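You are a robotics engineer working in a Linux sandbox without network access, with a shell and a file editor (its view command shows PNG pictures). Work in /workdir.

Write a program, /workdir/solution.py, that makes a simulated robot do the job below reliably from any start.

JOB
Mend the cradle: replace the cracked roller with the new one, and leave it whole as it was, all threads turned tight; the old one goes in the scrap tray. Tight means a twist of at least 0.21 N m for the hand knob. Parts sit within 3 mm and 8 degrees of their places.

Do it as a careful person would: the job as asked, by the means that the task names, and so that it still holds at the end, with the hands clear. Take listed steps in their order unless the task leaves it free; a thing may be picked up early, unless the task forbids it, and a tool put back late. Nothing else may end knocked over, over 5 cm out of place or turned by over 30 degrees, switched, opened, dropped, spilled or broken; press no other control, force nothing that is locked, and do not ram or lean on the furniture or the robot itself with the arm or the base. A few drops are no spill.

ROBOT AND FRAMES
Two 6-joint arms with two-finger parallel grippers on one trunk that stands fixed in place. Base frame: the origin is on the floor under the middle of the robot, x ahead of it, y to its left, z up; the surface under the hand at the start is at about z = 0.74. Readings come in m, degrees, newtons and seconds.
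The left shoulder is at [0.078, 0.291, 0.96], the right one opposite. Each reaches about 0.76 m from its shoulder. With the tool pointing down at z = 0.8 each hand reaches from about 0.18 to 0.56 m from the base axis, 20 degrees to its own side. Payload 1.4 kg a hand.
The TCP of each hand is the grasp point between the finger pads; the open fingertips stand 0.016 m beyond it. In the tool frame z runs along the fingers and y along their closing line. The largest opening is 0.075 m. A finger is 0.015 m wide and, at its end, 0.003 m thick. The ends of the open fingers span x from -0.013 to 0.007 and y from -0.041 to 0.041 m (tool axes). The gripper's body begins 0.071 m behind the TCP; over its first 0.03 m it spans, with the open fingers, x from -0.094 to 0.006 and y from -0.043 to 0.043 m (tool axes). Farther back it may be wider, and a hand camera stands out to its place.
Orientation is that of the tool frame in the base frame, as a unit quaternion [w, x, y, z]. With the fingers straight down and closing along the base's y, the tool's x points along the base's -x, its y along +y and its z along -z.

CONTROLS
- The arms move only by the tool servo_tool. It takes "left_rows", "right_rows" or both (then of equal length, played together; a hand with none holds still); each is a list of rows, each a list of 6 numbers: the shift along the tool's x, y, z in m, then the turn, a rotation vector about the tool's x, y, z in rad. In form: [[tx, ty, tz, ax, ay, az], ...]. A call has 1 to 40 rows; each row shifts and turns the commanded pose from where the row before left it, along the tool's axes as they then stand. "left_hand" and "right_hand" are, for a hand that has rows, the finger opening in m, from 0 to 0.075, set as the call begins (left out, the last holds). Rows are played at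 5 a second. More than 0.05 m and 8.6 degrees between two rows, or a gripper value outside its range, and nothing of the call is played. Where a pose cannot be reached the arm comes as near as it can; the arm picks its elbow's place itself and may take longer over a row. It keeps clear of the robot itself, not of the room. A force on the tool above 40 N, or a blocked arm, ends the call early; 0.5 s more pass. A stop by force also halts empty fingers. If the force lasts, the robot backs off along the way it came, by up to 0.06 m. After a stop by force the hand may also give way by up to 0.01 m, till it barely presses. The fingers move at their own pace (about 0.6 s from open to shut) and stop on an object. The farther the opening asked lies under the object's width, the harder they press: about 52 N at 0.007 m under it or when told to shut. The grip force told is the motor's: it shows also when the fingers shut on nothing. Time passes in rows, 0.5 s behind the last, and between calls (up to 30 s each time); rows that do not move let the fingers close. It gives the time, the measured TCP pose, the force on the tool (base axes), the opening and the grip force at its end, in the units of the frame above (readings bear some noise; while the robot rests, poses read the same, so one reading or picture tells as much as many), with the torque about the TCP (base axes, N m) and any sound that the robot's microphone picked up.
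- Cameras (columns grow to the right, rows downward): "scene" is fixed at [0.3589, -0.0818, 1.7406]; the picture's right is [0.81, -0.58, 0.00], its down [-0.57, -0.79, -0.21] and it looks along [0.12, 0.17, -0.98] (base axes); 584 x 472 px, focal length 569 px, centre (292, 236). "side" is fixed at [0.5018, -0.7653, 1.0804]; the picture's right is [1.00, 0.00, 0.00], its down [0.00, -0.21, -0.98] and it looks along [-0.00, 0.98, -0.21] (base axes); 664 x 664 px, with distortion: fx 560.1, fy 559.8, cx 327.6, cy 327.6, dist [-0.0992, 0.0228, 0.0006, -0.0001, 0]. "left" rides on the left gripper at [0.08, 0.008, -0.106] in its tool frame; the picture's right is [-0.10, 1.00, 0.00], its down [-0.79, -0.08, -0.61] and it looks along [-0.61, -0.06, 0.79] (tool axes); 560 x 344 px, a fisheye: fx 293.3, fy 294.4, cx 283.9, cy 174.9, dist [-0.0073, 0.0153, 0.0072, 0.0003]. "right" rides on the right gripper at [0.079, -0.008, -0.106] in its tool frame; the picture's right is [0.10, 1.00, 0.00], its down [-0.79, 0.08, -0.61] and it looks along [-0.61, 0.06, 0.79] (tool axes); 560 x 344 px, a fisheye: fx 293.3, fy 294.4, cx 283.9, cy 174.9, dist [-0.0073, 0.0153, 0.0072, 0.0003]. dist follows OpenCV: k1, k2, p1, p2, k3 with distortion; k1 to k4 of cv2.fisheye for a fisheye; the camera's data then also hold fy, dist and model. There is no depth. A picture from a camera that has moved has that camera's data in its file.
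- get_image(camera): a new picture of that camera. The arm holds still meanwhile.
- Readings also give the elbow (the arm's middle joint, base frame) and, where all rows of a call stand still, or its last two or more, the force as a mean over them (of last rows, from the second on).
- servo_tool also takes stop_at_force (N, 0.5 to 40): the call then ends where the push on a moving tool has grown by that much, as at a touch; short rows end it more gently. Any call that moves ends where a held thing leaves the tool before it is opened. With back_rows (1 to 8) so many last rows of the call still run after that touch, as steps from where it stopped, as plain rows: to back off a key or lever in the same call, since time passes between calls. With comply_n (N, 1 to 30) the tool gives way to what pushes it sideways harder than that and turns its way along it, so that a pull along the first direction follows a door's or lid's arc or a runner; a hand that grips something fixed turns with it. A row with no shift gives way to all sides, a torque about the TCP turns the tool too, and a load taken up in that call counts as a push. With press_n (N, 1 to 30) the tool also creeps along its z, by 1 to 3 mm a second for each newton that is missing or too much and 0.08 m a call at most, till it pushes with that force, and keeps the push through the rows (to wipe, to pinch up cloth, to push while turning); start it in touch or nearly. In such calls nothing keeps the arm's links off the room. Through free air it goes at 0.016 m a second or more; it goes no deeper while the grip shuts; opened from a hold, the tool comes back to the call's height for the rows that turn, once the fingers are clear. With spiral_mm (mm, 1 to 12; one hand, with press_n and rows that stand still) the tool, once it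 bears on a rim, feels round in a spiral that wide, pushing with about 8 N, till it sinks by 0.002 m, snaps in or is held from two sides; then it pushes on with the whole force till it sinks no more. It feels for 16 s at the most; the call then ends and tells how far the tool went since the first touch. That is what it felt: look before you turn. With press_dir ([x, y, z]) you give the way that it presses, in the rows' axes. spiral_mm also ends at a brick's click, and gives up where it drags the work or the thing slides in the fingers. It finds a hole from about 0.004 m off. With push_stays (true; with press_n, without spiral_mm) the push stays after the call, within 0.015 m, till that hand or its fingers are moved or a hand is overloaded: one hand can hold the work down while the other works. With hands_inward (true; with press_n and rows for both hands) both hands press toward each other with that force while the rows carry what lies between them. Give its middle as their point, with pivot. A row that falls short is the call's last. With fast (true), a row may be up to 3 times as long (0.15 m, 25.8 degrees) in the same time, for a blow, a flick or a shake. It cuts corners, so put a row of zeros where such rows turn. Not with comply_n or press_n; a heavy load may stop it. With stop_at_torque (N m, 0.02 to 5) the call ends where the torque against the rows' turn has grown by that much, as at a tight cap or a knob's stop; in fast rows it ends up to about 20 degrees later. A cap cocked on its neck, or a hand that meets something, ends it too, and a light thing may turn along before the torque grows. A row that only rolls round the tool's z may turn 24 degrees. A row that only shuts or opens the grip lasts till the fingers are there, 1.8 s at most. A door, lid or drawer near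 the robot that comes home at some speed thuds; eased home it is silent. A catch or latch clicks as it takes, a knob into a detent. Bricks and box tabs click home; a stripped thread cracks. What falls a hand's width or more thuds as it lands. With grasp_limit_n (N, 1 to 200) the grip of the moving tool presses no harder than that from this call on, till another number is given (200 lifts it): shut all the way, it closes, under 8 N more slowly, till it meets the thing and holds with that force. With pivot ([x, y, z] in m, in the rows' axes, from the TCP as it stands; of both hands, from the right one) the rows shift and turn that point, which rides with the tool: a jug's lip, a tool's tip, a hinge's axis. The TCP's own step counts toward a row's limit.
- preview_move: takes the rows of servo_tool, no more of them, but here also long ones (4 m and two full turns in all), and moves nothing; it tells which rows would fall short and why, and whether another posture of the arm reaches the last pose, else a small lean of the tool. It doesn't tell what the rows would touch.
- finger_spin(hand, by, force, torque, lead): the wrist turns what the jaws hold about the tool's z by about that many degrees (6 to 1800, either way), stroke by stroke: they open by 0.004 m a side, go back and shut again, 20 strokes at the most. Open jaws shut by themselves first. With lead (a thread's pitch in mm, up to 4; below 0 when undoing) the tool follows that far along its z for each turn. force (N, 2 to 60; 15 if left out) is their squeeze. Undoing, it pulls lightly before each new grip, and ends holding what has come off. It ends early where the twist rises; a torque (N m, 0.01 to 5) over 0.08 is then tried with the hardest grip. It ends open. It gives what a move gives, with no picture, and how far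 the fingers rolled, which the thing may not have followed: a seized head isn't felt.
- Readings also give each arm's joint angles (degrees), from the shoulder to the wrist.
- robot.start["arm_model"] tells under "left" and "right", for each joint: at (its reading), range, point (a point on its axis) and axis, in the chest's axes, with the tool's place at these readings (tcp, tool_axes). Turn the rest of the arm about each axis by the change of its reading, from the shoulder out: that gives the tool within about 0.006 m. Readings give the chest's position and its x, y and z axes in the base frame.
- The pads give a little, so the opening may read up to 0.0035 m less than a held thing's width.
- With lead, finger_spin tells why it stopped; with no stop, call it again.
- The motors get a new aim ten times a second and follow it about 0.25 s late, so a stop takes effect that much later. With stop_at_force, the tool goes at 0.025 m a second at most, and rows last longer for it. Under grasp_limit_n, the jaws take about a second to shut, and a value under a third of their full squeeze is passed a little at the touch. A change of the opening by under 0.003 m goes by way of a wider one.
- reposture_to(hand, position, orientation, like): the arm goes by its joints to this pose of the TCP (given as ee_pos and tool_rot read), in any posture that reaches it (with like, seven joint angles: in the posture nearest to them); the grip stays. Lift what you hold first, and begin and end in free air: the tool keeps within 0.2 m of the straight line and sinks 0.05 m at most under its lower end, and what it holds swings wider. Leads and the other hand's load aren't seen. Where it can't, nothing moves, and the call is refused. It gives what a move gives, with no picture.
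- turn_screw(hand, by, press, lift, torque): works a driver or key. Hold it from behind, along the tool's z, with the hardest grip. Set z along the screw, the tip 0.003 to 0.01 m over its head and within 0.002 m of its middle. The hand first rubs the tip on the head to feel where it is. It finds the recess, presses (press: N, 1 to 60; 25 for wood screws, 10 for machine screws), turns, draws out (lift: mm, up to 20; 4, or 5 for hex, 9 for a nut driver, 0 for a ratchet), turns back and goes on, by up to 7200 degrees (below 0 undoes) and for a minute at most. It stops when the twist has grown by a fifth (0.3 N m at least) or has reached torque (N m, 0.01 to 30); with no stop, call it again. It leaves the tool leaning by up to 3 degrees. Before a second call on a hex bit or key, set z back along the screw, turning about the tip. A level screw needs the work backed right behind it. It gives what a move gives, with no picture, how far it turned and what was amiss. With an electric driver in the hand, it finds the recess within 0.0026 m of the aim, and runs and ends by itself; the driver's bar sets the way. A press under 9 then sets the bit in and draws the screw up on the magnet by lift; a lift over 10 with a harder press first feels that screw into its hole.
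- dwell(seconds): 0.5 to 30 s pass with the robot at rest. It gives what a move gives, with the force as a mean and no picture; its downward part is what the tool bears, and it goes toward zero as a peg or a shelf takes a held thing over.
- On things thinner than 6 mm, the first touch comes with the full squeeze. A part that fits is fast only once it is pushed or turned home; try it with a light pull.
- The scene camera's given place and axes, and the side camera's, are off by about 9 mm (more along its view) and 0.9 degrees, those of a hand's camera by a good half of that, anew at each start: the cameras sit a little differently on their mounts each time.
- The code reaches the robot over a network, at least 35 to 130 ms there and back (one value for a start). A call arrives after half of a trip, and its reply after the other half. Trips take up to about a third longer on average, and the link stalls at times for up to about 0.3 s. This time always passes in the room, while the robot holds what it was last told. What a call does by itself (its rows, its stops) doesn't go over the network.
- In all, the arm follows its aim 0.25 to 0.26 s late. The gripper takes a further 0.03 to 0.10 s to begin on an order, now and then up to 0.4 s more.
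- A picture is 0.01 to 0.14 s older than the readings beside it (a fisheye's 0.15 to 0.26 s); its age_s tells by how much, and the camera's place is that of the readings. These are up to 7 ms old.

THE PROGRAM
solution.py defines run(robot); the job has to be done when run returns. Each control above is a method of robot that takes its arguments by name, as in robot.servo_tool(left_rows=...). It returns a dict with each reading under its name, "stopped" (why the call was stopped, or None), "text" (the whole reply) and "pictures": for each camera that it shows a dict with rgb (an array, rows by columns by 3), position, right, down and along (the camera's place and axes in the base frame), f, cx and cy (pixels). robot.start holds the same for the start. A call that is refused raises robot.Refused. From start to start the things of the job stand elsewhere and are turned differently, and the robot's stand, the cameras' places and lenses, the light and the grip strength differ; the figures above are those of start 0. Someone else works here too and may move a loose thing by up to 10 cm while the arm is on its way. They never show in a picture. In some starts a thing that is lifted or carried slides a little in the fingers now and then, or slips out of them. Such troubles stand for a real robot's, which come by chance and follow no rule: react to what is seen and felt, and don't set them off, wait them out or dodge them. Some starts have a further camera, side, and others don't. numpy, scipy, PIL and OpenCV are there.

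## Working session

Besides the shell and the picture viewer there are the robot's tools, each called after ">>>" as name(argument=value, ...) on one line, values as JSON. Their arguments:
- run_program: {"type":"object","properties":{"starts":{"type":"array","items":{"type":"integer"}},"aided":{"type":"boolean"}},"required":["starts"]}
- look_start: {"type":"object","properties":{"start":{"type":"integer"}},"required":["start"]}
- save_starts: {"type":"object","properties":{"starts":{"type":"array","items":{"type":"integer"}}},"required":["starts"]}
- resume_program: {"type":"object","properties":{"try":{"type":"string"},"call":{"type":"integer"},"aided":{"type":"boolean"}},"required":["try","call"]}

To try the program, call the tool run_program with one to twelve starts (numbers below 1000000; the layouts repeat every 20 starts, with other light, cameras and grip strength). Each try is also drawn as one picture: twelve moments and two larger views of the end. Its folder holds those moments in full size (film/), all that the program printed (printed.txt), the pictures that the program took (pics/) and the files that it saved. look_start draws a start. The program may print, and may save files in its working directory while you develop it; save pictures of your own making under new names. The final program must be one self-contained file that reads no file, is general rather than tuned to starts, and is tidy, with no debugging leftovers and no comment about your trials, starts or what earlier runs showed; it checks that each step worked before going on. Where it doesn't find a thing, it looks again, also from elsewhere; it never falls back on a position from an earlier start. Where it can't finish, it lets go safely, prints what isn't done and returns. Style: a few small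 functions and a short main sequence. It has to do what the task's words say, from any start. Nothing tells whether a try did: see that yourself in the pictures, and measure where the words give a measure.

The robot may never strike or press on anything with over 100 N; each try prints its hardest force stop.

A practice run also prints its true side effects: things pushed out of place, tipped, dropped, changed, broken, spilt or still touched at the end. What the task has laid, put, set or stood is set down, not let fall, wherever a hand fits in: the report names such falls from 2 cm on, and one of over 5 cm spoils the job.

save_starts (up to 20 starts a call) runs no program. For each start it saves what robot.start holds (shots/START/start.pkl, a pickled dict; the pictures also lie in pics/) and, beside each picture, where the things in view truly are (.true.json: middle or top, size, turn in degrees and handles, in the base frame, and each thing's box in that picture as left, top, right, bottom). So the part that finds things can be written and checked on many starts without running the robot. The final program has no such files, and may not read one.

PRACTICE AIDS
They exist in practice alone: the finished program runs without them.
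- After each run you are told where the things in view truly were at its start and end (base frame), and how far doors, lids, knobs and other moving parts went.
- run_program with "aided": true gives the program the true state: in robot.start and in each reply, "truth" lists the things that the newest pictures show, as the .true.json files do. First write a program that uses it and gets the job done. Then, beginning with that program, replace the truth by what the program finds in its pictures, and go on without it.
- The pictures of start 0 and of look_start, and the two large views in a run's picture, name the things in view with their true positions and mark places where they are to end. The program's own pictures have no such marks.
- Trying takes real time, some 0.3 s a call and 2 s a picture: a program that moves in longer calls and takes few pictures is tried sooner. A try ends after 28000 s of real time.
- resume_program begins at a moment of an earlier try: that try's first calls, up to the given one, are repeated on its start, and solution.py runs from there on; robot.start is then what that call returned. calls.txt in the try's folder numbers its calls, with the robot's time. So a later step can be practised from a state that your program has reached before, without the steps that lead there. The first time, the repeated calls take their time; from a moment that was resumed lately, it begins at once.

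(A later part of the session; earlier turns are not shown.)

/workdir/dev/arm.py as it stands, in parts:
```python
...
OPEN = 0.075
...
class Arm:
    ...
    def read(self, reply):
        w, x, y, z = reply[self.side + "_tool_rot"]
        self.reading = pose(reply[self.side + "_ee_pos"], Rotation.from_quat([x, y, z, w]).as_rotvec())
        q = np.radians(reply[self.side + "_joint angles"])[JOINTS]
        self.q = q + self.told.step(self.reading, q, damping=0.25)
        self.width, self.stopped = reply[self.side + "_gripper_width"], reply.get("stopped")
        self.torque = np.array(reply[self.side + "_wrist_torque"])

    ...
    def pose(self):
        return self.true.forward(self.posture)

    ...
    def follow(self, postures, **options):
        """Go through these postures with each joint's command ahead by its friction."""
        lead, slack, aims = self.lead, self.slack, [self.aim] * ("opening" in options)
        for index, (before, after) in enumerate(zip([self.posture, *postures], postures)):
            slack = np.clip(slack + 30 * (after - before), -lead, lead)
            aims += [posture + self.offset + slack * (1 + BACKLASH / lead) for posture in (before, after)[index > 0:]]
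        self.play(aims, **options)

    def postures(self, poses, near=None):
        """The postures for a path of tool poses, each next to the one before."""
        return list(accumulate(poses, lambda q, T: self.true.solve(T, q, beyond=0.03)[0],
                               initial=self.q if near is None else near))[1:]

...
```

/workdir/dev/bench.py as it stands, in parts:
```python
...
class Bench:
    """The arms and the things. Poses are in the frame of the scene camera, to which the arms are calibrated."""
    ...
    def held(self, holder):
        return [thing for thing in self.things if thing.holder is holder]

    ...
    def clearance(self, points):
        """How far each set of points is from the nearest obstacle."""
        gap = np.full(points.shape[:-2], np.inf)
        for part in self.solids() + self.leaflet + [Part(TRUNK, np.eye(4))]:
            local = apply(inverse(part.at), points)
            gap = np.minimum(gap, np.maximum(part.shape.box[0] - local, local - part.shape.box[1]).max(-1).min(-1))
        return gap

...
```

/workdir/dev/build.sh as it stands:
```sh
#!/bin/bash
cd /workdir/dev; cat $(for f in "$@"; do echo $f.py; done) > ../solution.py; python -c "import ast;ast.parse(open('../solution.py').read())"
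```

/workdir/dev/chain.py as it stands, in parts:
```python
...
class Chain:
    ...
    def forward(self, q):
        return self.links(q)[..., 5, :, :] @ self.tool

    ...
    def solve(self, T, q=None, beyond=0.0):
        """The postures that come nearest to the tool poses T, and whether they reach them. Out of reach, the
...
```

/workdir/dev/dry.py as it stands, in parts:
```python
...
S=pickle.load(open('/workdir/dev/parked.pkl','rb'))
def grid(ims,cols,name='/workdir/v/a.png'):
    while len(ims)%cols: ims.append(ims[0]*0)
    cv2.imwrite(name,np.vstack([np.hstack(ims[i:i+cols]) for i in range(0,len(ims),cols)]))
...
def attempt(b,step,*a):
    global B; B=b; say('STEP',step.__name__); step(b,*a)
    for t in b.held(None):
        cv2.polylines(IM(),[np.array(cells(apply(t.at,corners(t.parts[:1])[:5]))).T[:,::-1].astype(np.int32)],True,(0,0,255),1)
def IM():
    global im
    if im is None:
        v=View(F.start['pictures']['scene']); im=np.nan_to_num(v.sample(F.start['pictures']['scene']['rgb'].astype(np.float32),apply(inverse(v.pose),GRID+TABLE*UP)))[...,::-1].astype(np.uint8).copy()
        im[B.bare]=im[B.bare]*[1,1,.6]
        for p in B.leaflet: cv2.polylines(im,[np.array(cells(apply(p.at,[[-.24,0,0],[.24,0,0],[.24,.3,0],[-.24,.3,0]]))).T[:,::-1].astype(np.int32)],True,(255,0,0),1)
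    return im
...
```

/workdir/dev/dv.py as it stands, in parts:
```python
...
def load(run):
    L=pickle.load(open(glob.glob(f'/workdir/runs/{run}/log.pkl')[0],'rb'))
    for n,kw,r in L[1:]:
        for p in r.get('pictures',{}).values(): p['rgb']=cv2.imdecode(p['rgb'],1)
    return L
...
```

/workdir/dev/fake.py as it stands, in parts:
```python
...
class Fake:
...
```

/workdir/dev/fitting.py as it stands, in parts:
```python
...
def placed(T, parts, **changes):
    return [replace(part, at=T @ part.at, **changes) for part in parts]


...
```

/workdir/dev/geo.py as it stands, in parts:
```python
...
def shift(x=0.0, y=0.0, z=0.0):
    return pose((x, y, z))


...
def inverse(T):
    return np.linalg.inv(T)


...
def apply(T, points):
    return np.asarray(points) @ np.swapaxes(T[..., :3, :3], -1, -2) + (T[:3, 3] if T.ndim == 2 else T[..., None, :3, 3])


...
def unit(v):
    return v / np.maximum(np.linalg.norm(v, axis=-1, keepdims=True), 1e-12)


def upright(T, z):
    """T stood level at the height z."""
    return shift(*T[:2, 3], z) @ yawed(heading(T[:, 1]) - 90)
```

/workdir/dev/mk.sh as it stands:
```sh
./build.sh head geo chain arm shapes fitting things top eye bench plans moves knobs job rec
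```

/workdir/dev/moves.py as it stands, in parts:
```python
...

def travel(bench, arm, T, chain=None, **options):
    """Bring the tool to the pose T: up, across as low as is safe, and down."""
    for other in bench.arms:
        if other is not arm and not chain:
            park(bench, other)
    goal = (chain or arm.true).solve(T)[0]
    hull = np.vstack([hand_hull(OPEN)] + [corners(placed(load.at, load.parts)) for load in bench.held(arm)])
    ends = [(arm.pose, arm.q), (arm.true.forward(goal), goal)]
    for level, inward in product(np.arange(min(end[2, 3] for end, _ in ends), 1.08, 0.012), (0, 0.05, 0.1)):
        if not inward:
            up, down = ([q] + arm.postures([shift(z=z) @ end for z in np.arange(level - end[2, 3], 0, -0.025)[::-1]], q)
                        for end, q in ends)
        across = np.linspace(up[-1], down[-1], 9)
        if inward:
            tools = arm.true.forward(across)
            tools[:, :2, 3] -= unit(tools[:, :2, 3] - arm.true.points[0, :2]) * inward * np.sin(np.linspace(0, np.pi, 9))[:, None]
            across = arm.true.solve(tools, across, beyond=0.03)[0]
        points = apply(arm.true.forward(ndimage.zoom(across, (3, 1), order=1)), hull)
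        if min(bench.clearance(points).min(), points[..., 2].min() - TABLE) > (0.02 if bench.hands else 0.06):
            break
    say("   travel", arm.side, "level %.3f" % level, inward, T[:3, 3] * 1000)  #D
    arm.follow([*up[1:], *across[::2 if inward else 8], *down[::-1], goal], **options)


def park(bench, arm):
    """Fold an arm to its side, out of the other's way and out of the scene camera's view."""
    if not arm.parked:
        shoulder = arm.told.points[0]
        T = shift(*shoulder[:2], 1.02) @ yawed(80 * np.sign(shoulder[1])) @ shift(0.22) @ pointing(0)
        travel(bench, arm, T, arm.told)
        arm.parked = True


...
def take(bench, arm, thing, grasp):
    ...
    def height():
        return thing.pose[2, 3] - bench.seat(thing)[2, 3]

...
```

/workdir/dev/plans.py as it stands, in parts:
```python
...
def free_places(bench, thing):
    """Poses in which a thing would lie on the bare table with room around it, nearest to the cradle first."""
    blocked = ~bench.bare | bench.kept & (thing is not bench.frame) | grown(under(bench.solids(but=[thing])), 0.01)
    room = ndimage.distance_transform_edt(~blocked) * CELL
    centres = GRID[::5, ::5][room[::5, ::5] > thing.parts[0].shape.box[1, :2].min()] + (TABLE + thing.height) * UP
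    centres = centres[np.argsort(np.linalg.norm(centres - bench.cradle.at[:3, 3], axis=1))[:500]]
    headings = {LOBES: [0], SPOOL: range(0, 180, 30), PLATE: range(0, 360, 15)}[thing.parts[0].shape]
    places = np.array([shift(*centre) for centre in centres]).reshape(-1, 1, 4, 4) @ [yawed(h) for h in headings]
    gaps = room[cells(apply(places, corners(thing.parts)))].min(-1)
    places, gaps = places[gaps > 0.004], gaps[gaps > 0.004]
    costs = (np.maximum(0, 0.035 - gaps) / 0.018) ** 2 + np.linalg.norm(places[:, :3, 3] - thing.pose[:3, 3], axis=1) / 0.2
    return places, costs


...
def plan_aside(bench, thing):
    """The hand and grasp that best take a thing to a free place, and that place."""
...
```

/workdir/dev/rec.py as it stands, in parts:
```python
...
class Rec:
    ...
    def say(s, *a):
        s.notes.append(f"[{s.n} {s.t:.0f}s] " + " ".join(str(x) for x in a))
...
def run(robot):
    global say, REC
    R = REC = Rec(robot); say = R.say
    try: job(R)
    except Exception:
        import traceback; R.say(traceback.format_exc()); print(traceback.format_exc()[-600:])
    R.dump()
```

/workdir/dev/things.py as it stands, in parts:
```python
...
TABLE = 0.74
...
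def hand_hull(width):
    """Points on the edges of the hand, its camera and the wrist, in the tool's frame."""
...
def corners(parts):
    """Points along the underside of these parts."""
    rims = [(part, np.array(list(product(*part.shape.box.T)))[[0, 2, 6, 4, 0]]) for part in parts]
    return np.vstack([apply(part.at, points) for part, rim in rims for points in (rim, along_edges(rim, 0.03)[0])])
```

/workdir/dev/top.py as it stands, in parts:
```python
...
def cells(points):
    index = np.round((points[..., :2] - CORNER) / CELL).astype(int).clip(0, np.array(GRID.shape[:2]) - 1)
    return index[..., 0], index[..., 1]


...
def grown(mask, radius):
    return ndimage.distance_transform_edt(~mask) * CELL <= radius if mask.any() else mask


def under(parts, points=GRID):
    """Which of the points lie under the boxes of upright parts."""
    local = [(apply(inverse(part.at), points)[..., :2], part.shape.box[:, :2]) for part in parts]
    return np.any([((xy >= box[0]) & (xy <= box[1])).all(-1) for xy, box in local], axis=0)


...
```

```bash
cd /workdir/dev; python - <<'E'
s=open('moves.py').read()
a=s.index("def travel("); b=s.index("def park(")
s=s[:a]+'''def ladder(arm, q, top):
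    """The postures straight above q, up to a height."""
    T = arm.true.forward(q)
    return [q] + arm.postures([shift(z=z) @ T for z in np.arange(top - T[2, 3], 0.003, -0.025)[::-1]], q)


def bowed(arm, start, end, inward):
    """The postures from one to another, with the tool drawn in towards the shoulder on the way."""
    across = np.linspace(start, end, 9)
    tools, bow = arm.true.forward(across), inward * np.sin(np.linspace(0, np.pi, 9))[:, None]
    tools[:, :2, 3] -= unit(tools[:, :2, 3] - arm.true.points[0, :2]) * bow
    return arm.true.solve(tools, across, beyond=0.03)[0][::2] if inward else across[::8]


def travel(bench, arm, T, chain=None, **options):
    """Bring the tool to the pose T: up, across as low as is safe, and down."""
    for other in bench.arms:
        if other is not arm and not chain:
            park(bench, other)
    goal, margin, ways = (chain or arm.true).solve(T)[0], 0.025 if bench.hands else 0.06, []
    hull = np.vstack([hand_hull(OPEN)] + [corners(placed(load.at, load.parts)) for load in bench.held(arm)])
    for level in np.arange(min(arm.pose[2, 3], T[2, 3]), 1.08, 0.012):
        up, down = ladder(arm, arm.q, level), ladder(arm, goal, level)
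        for inward in (0, 0.05, 0.1):
            across = bowed(arm, up[-1], down[-1], inward)
            points = apply(arm.true.forward(ndimage.zoom(across, (25 / len(across), 1), order=1)), hull)
            gap = min(bench.clearance(points).min(), points[..., 2].min() - TABLE, margin)
            ways.append((level + inward / 4 + 2000 * (margin - gap) ** 2, [*up[1:], *across, *down[::-1], goal]))
            ways[-1] += (level, inward, gap)  #D
        if min(way[0] for way in ways) < level + 0.012:
            break
    say("   travel", arm.side, np.array(min(ways, key=lambda way: way[0])[2:]) * 1000, T[:3, 3] * 1000)  #D
    arm.follow(min(ways, key=lambda way: way[0])[1], **options)


'''+s[b:]
open('moves.py','w').write(s)
s=open('plans.py').read()
s=s.replace('''    room = ndimage''','''    for part in bench.leaflet:
        blocked |= grown(under([replace(part, at=upright(part.at, 0))]), 0.01)
    room = ndimage''')
open('plans.py','w').write(s)
E
./mk.sh; python dry.py v 4 17 | grep -E "travel|take|aside" | cut -c1-100 | awk '{print $3,$4,$5,$6,$7,$8}' | tr '\n' ';'
```

```text
travel left [969.25 0. 60. ];travel right [969.83 0. 60. ];plan put the keeper frame aside;travel left [938.29 100. 25. ];plan put the hand knob aside;travel left [863.2 0. 25. ];travel left [858.64 0. 25. ];plan put the hand knob aside;travel left [875.5 0. 25. ];plan put the keeper frame aside;take keeper frame left [ 1.;travel left [872.81 0. 25. ];plan put the keeper frame aside;travel left [1076.5 0. 25. ];take cracked roller left [-0. -1.;travel left [988.95 50. 25. ];travel left [880.59 0. 22.37] [238.97;take new roller right [-2.73 21.04;travel left [871.14 0. 22.8 ];travel right [818.43 0. 25. ];travel right [886.11 0. 25. ];take keeper frame left [ 1.;travel right [859.48 0.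 25. ];travel left [833.67 0. 25. ];travel left [1069.69 0. 24.58] [459.72;take hand knob left [-0.97 -0.26;travel left [863.28 0. 23.92] [280.89;travel left [847.08 0. 24.94] [334.18;take hand knob left [-2.37 0.;travel left [869.88 0. 25. ];travel left [843.69 0. 23.72] [505.39;travel left [950.43 50. 24.89] [;travel left [1011.48 0. 60. ];travel right [971.01 0. 60. ];plan put the keeper frame aside;travel right [869.89 0. 25. ];plan put the hand knob aside;travel right [861.93 0. 25. ];travel right [818.86 100. 23.6 ];plan put the hand knob aside;travel right [863.38 0. 25. ];plan put the keeper frame aside;take keeper frame left [ 5.09;travel right [847.52 0. 25. ];travel left [931.64 100. 25. ];plan put the keeper frame aside;travel left [1062.75 0. 25. ];take cracked roller left [ 1.25;travel left [899.06 100. 25. ];travel left [1013.03 0. 25. ];take new roller right [-0. 4.29;travel left [853.08 0. 22.62] [;travel right [834.71 0. 25. ];travel right [861.83 0. 24.18] [487.75;take keeper frame left [ 5.09;travel right [857.1 0. 25. ];travel left [887.2 0. 25. ];travel left [1072.27 0. 25. ];take hand knob right [-1.69 0.;travel left [925.35 100. 22.64] [;travel right [848.16 0. 25. ];travel right [856.77 0. 25. ];take hand knob right [-4.87 0.;travel right [877.55 0. 25. ];travel right [846.42 0. 24.16] [;travel right [862.54 0. 23.37] [;
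```

```bash
cd /workdir/dev; cat > t16.py <<'E'
exec(open('/workdir/dev/dry.py').read().split("os.chdir('/tmp'); ims")[0])
os.chdir('/tmp'); ims=[]
def job(robot):
    b=Bench(robot); attempt(b,get_ready)
    arm,g,place=plan_aside(b,b.frame); take(b,arm,b.frame,g)
    T=shift(z=.03)@place@inverse(b.frame.at); goal=arm.true.solve(T)[0]; print(np.degrees(arm.q),np.degrees(goal))
    hull = np.vstack([hand_hull(OPEN)] + [corners(placed(load.at, load.parts)) for load in b.held(arm)])
    up,down=ladder(arm,arm.q,.88),ladder(arm,goal,.88)
    for inward,col in((0,(0,0,255)),(.1,(0,160,0))):
        across=bowed(arm,up[-1],down[-1],inward); TT=arm.true.forward(ndimage.zoom(across,(9/len(across),1),order=1))
        print(b.clearance(apply(TT,hull))*1000, TT[:,2,3])
        for t in TT: cv2.polylines(IM(),[np.array(cells(apply(t@b.frame.at,corners(b.frame.parts[:1])[:5]))).T[:,::-1].astype(np.int32)],True,col,1)
for i in (4,17):
    F=Fake(i); im=None; F.start['pictures']['scene']=S[i][0]
    run(F); ims.append(cv2.resize(IM()[::-1,::-1][20:260,60:420].copy(),None,fx=2,fy=2))
grid(ims,2)
E
python t16.py
```

```text
[ 18.53  46.54  67.6   65.33  89.89 -13.89] [-21.91  44.7   84.14  51.17  90.   -66.91]
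[ 34.36  15.27 -13.75 -40.52 -54.37 -62.07 -29.74   4.24  39.56] [0.88 0.88 0.88 0.88 0.88 0.88 0.88 0.88 0.88]
[34.36 31.34 23.51 10.63  1.26 -4.87  7.83 19.23 39.56] [0.88 0.88 0.88 0.88 0.88 0.88 0.88 0.88 0.88]
[33.17 51.64 61.66 34.2  87.13 -4.83] [-37.15  13.63 139.22  -4.6   94.15   6.66]
[ 35.73  44.55 -13.57 -74.93 -73.5  -74.9  -73.46 -26.15  49.38] [0.88 0.89 0.89 0.9  0.9  0.9  0.9  0.89 0.88]
[ 35.73  49.34  17.41 -26.63 -55.17 -55.37 -59.01 -21.51  49.38] [0.88 0.89 0.89 0.9  0.9  0.9  0.9  0.89 0.88]
```

View /workdir/v/a.png

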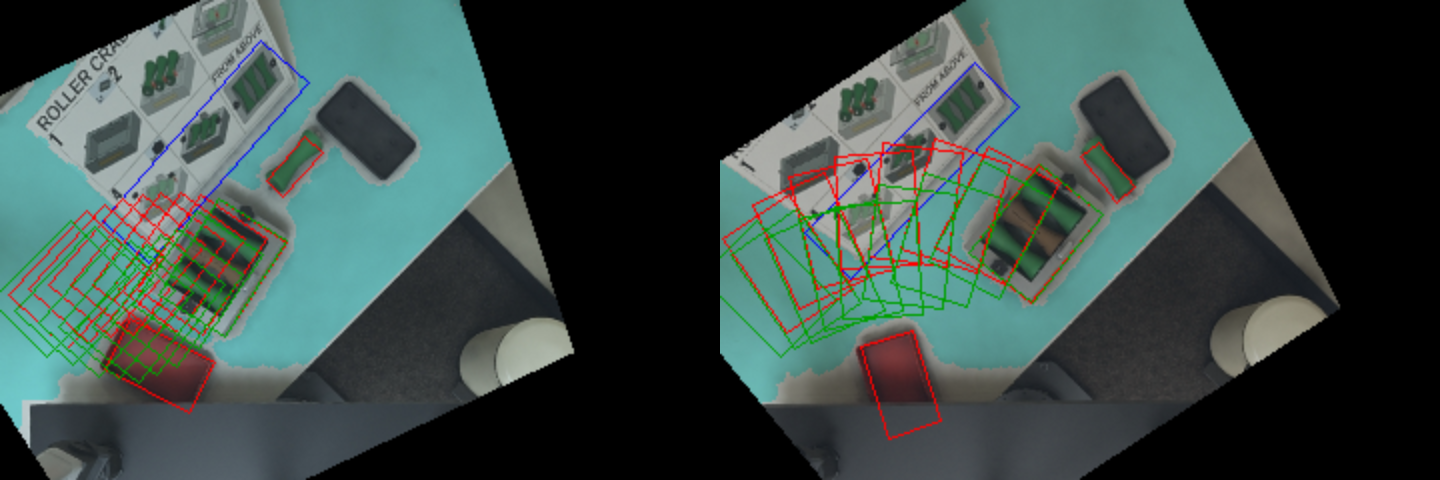

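```bash
cd /workdir/dev; sed -i 's/for inward in (0, 0.05, 0.1):/for inward in (0, 0.05, 0.1, 0.15, 0.2):/' moves.py; ./mk.sh; time python dry.py v 4 17 | grep -E "travel" | cut -c1-100 | awk '{print $5,$6,$7}' | tr '\n' ';'
```

```text
[969.25 0. 60.;[969.83 0. 60.;[878.29 200. 25.;[863.2 0. 25.;[858.64 0. 25.;[875.5 0. 25.;[872.81 0. 25.;[968.5 150. 24.15];[820.95 200. 23.52];[880.59 0. 22.37];[871.14 0. 22.8;[818.43 0. 25.;[886.11 0. 25.;[859.48 0. 25.;[833.67 0. 25.;[961.69 150. 22.56];[863.28 0. 23.89];[847.08 0. 24.91];[869.88 0. 25.;[843.69 0. 23.73];[866.43 200. 25.;[1011.48 0. 60.;[971.01 0. 60.;[869.89 0. 25.;[861.93 0. 25.;[806.86 150. 25.;[863.38 0. 25.;[847.52 0. 25.;[871.64 150. 25.;[1062.75 0. 25.;[863.06 150. 25.;[1013.03 0. 25.;[853.08 0. 22.62];[834.71 0. 25.;[861.83 0. 24.18];[857.1 0. 25.;[887.2 0. 25.;[1072.27 0. 25.;[853.35 200. 25.;[848.16 0. 25.;[856.77 0. 25.;[877.55 0. 25.;[846.42 0. 24.16];[862.54 0. 23.37];real	0m35.029s
user	0m35.085s
sys	0m0.449s
```

>>> run_program(starts=[6,10,4,16], aided=true)

```text
start 6: the program ran to its end; ended at 937 s after 420 calls; force stops 0; side effects: turn keeper is still touched; picture: runs/012_start6/film.png
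truly, at the start (base frame, m): roller cradle middle [0.428, -0.221, 0.775], turned -72.0 degrees; roller middle [0.41, -0.168, 0.782], turned -72.0 degrees; roller middle [0.329, -0.448, 0.764], turned 102.0 degrees; roller middle [0.445, -0.274, 0.782], turned -72.0 degrees; keeper frame middle [0.428, -0.221, 0.807], turned -72.0 degrees; hand knob middle [0.396, -0.124, 0.806], turned -72.0 degrees; hand knob middle [0.459, -0.318, 0.806], turned -72.0 degrees; cracked roller middle [0.428, -0.221, 0.782], turned -72.0 degrees; turn scrap top [0.307, 0.029, 0.744], turned -112.0 degrees; scrap tray middle [0.307, 0.029, 0.757], turned -112.0 degrees; spares tray middle [0.376, -0.648, 0.746], turned -103.0 degrees; roller leaflet middle [0.683, -0.301, 0.873], turned -87.0 degrees
truly, at the end (base frame, m): roller cradle middle [0.428, -0.22, 0.775], turned -72.0 degrees; roller middle [0.411, -0.168, 0.782], turned -72.0 degrees; roller middle [0.429, -0.22, 0.782], turned 108.0 degrees; roller middle [0.445, -0.274, 0.782], turned -72.0 degrees; keeper frame middle [0.429, -0.212, 0.918], turned -72.0 degrees; hand knob middle [0.486, -0.029, 0.748], turned 128.0 degrees; hand knob middle [0.492, -0.428, 0.748], turned -99.0 degrees; cracked roller middle [0.311, 0.029, 0.768], turned -112.0 degrees; turn scrap top [0.307, 0.029, 0.744], turned -112.0 degrees; roller leaflet middle [0.683, -0.301, 0.873], turned -87.0 degrees; scrap tray middle [0.307, 0.029, 0.757], turned -112.0 degrees
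 STUD - RIM, 0.12)
    ~~~~~~~^^^^^^^^^^^^^^^^^^^^^^^^^^^^^^^^^^^^^^^^^^^^^^^^
  File "solution.py", line 1337, in attempt
    recover(bench)
    ~~~~~~~^^^^^^^
  File "solution.py", line 1327, in recover
    lay_aside(bench, load)
    ~~~~~~~~~^^^^^^^^^^^^^
  File "solution.py", line 1098, in lay_aside
    lay(bench, thing, places[best_of(costs, f"put the {thing.name} aside")])
                             ~~~~~~~^^^^^^^^^^^^^^^^^^^^^^^^^^^^^^^^^^^^^^
  File "solution.py", line 913, in best_of
    raise Trouble(f"no hand can {what}")
<run_path>.Trouble: no hand can put the keeper frame aside

start 10: the program ran to its end; ended at 1057 s after 456 calls; force stops 0; side effects: none; picture: runs/012_start10/film.png
truly, at the start (base frame, m): roller cradle middle [0.287, -0.238, 0.775], turned -95.0 degrees; roller middle [0.292, -0.182, 0.782], turned -95.0 degrees; roller middle [0.327, -0.528, 0.768], turned 0.0 degrees; roller middle [0.283, -0.293, 0.782], turned -95.0 degrees; keeper frame middle [0.287, -0.238, 0.807], turned -95.0 degrees; hand knob middle [0.296, -0.136, 0.806], turned -95.0 degrees; hand knob middle [0.279, -0.339, 0.806], turned -95.0 degrees; cracked roller middle [0.287, -0.238, 0.782], turned -95.0 degrees; turn scrap top [0.357, 0.102, 0.744], turned -102.0 degrees; scrap tray middle [0.357, 0.102, 0.757], turned -102.0 degrees; spares tray middle [0.353, -0.564, 0.746], turned -84.0 degrees; roller leaflet middle [0.645, -0.156, 0.873], turned -71.0 degrees
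truly, at the end (base frame, m): roller cradle middle [0.287, -0.237, 0.775], turned -95.0 degrees; roller middle [0.292, -0.181, 0.782], turned -95.0 degrees; roller middle [0.287, -0.237, 0.782], turned 85.0 degrees; roller middle [0.283, -0.292, 0.782], turned -95.0 degrees; keeper frame middle [0.287, -0.237, 0.807], turned -95.0 degrees; hand knob middle [0.296, -0.136, 0.813], turned 40.0 degrees; hand knob middle [0.279, -0.339, 0.806], turned 131.0 degrees; cracked roller middle [0.354, 0.09, 0.768], turned -102.0 degrees; turn scrap top [0.357, 0.102, 0.744], turned -102.0 degrees; spares tray middle [0.353, -0.564, 0.746], turned -84.0 degrees

start 4: the program ran to its end; ended at 967 s after 379 calls; force stops 0; side effects: none; picture: runs/012_start4/film.png
truly, at the start (base frame, m): roller cradle middle [0.427, 0.111, 0.775], turned -33.0 degrees; roller middle [0.38, 0.141, 0.782], turned -33.0 degrees; roller middle [0.629, -0.034, 0.764], turned 48.0 degrees; roller middle [0.474, 0.08, 0.782], turned -33.0 degrees; keeper frame middle [0.427, 0.111, 0.807], turned -33.0 degrees; hand knob middle [0.341, 0.166, 0.806], turned -33.0 degrees; hand knob middle [0.512, 0.055, 0.806], turned -33.0 degrees; cracked roller middle [0.427, 0.111, 0.782], turned -33.0 degrees; turn scrap top [0.233, 0.237, 0.744], turned -28.0 degrees; scrap tray middle [0.233, 0.237, 0.757], turned -28.0 degrees; roller leaflet middle [0.702, 0.176, 0.873], turned -42.0 degrees
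truly, at the end (base frame, m): roller cradle middle [0.427, 0.11, 0.775], turned -33.0 degrees; roller middle [0.38, 0.141, 0.782], turned -33.0 degrees; roller middle [0.427, 0.11, 0.782], turned 147.0 degrees; roller middle [0.473, 0.08, 0.782], turned -33.0 degrees; keeper frame middle [0.427, 0.109, 0.807], turned -33.0 degrees; hand knob middle [0.342, 0.166, 0.806], turned 66.0 degrees; hand knob middle [0.513, 0.055, 0.813], turned -48.0 degrees; cracked roller middle [0.26, 0.227, 0.768], turned 152.0 degrees; turn scrap top [0.233, 0.236, 0.744], turned -28.0 degrees; scrap tray middle [0.233, 0.236, 0.757], turned -28.0 degrees

start 16: the program ran to its end; ended at 646 s after 327 calls; force stops 0; side effects: none; picture: runs/012_start16/film.png
truly, at the start (base frame, m): roller cradle middle [0.433, -0.389, 0.775], turned -145.0 degrees; roller middle [0.479, -0.357, 0.782], turned -145.0 degrees; roller middle [0.486, -0.611, 0.764], turned -82.0 degrees; roller middle [0.387, -0.421, 0.782], turned -145.0 degrees; keeper frame middle [0.433, -0.389, 0.807], turned -145.0 degrees; hand knob middle [0.517, -0.331, 0.806], turned -145.0 degrees; hand knob middle [0.349, -0.447, 0.806], turned -145.0 degrees; cracked roller middle [0.433, -0.389, 0.782], turned -145.0 degrees; turn scrap top [0.43, -0.109, 0.744], turned -111.0 degrees; scrap tray middle [0.43, -0.109, 0.757], turned -111.0 degrees
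truly, at the end (base frame, m): roller cradle middle [0.433, -0.389, 0.775], turned -145.0 degrees; roller middle [0.48, -0.357, 0.782], turned -145.0 degrees; roller middle [0.434, -0.389, 0.782], turned -146.0 degrees; roller middle [0.388, -0.42, 0.782], turned -145.0 degrees; keeper frame middle [0.366, 0.127, 0.755], turned -178.0 degrees; hand knob middle [0.384, -0.245, 0.748], turned -11.0 degrees; hand knob middle [0.306, -0.523, 0.748], turned -145.0 degrees; cracked roller middle [0.436, -0.104, 0.768], turned -111.0 degrees; turn scrap top [0.43, -0.109, 0.744], turned -111.0 degrees
  attempt(bench, put_back, bench.frame, STUD - RIM, 0.12)
    ~~~~~~~^^^^^^^^^^^^^^^^^^^^^^^^^^^^^^^^^^^^^^^^^^^^^^^^
  File "solution.py", line 1337, in attempt
    recover(bench)
    ~~~~~~~^^^^^^^
  File "solution.py", line 1328, in recover
    bench.survey()
    ~~~~~~~~~~~~^^
  File "solution.py", line 829, in survey
    self.find(view, thing, unknown | (thing is self.old))
    ~~~~~~~~~^^^^^^^^^^^^^^^^^^^^^^^^^^^^^^^^^^^^^^^^^^^^
  File "solution.py", line 816, in find
    raise Trouble(f"the {thing.name} is nowhere to be seen")
<run_path>.Trouble: the keeper frame is nowhere to be seen
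```

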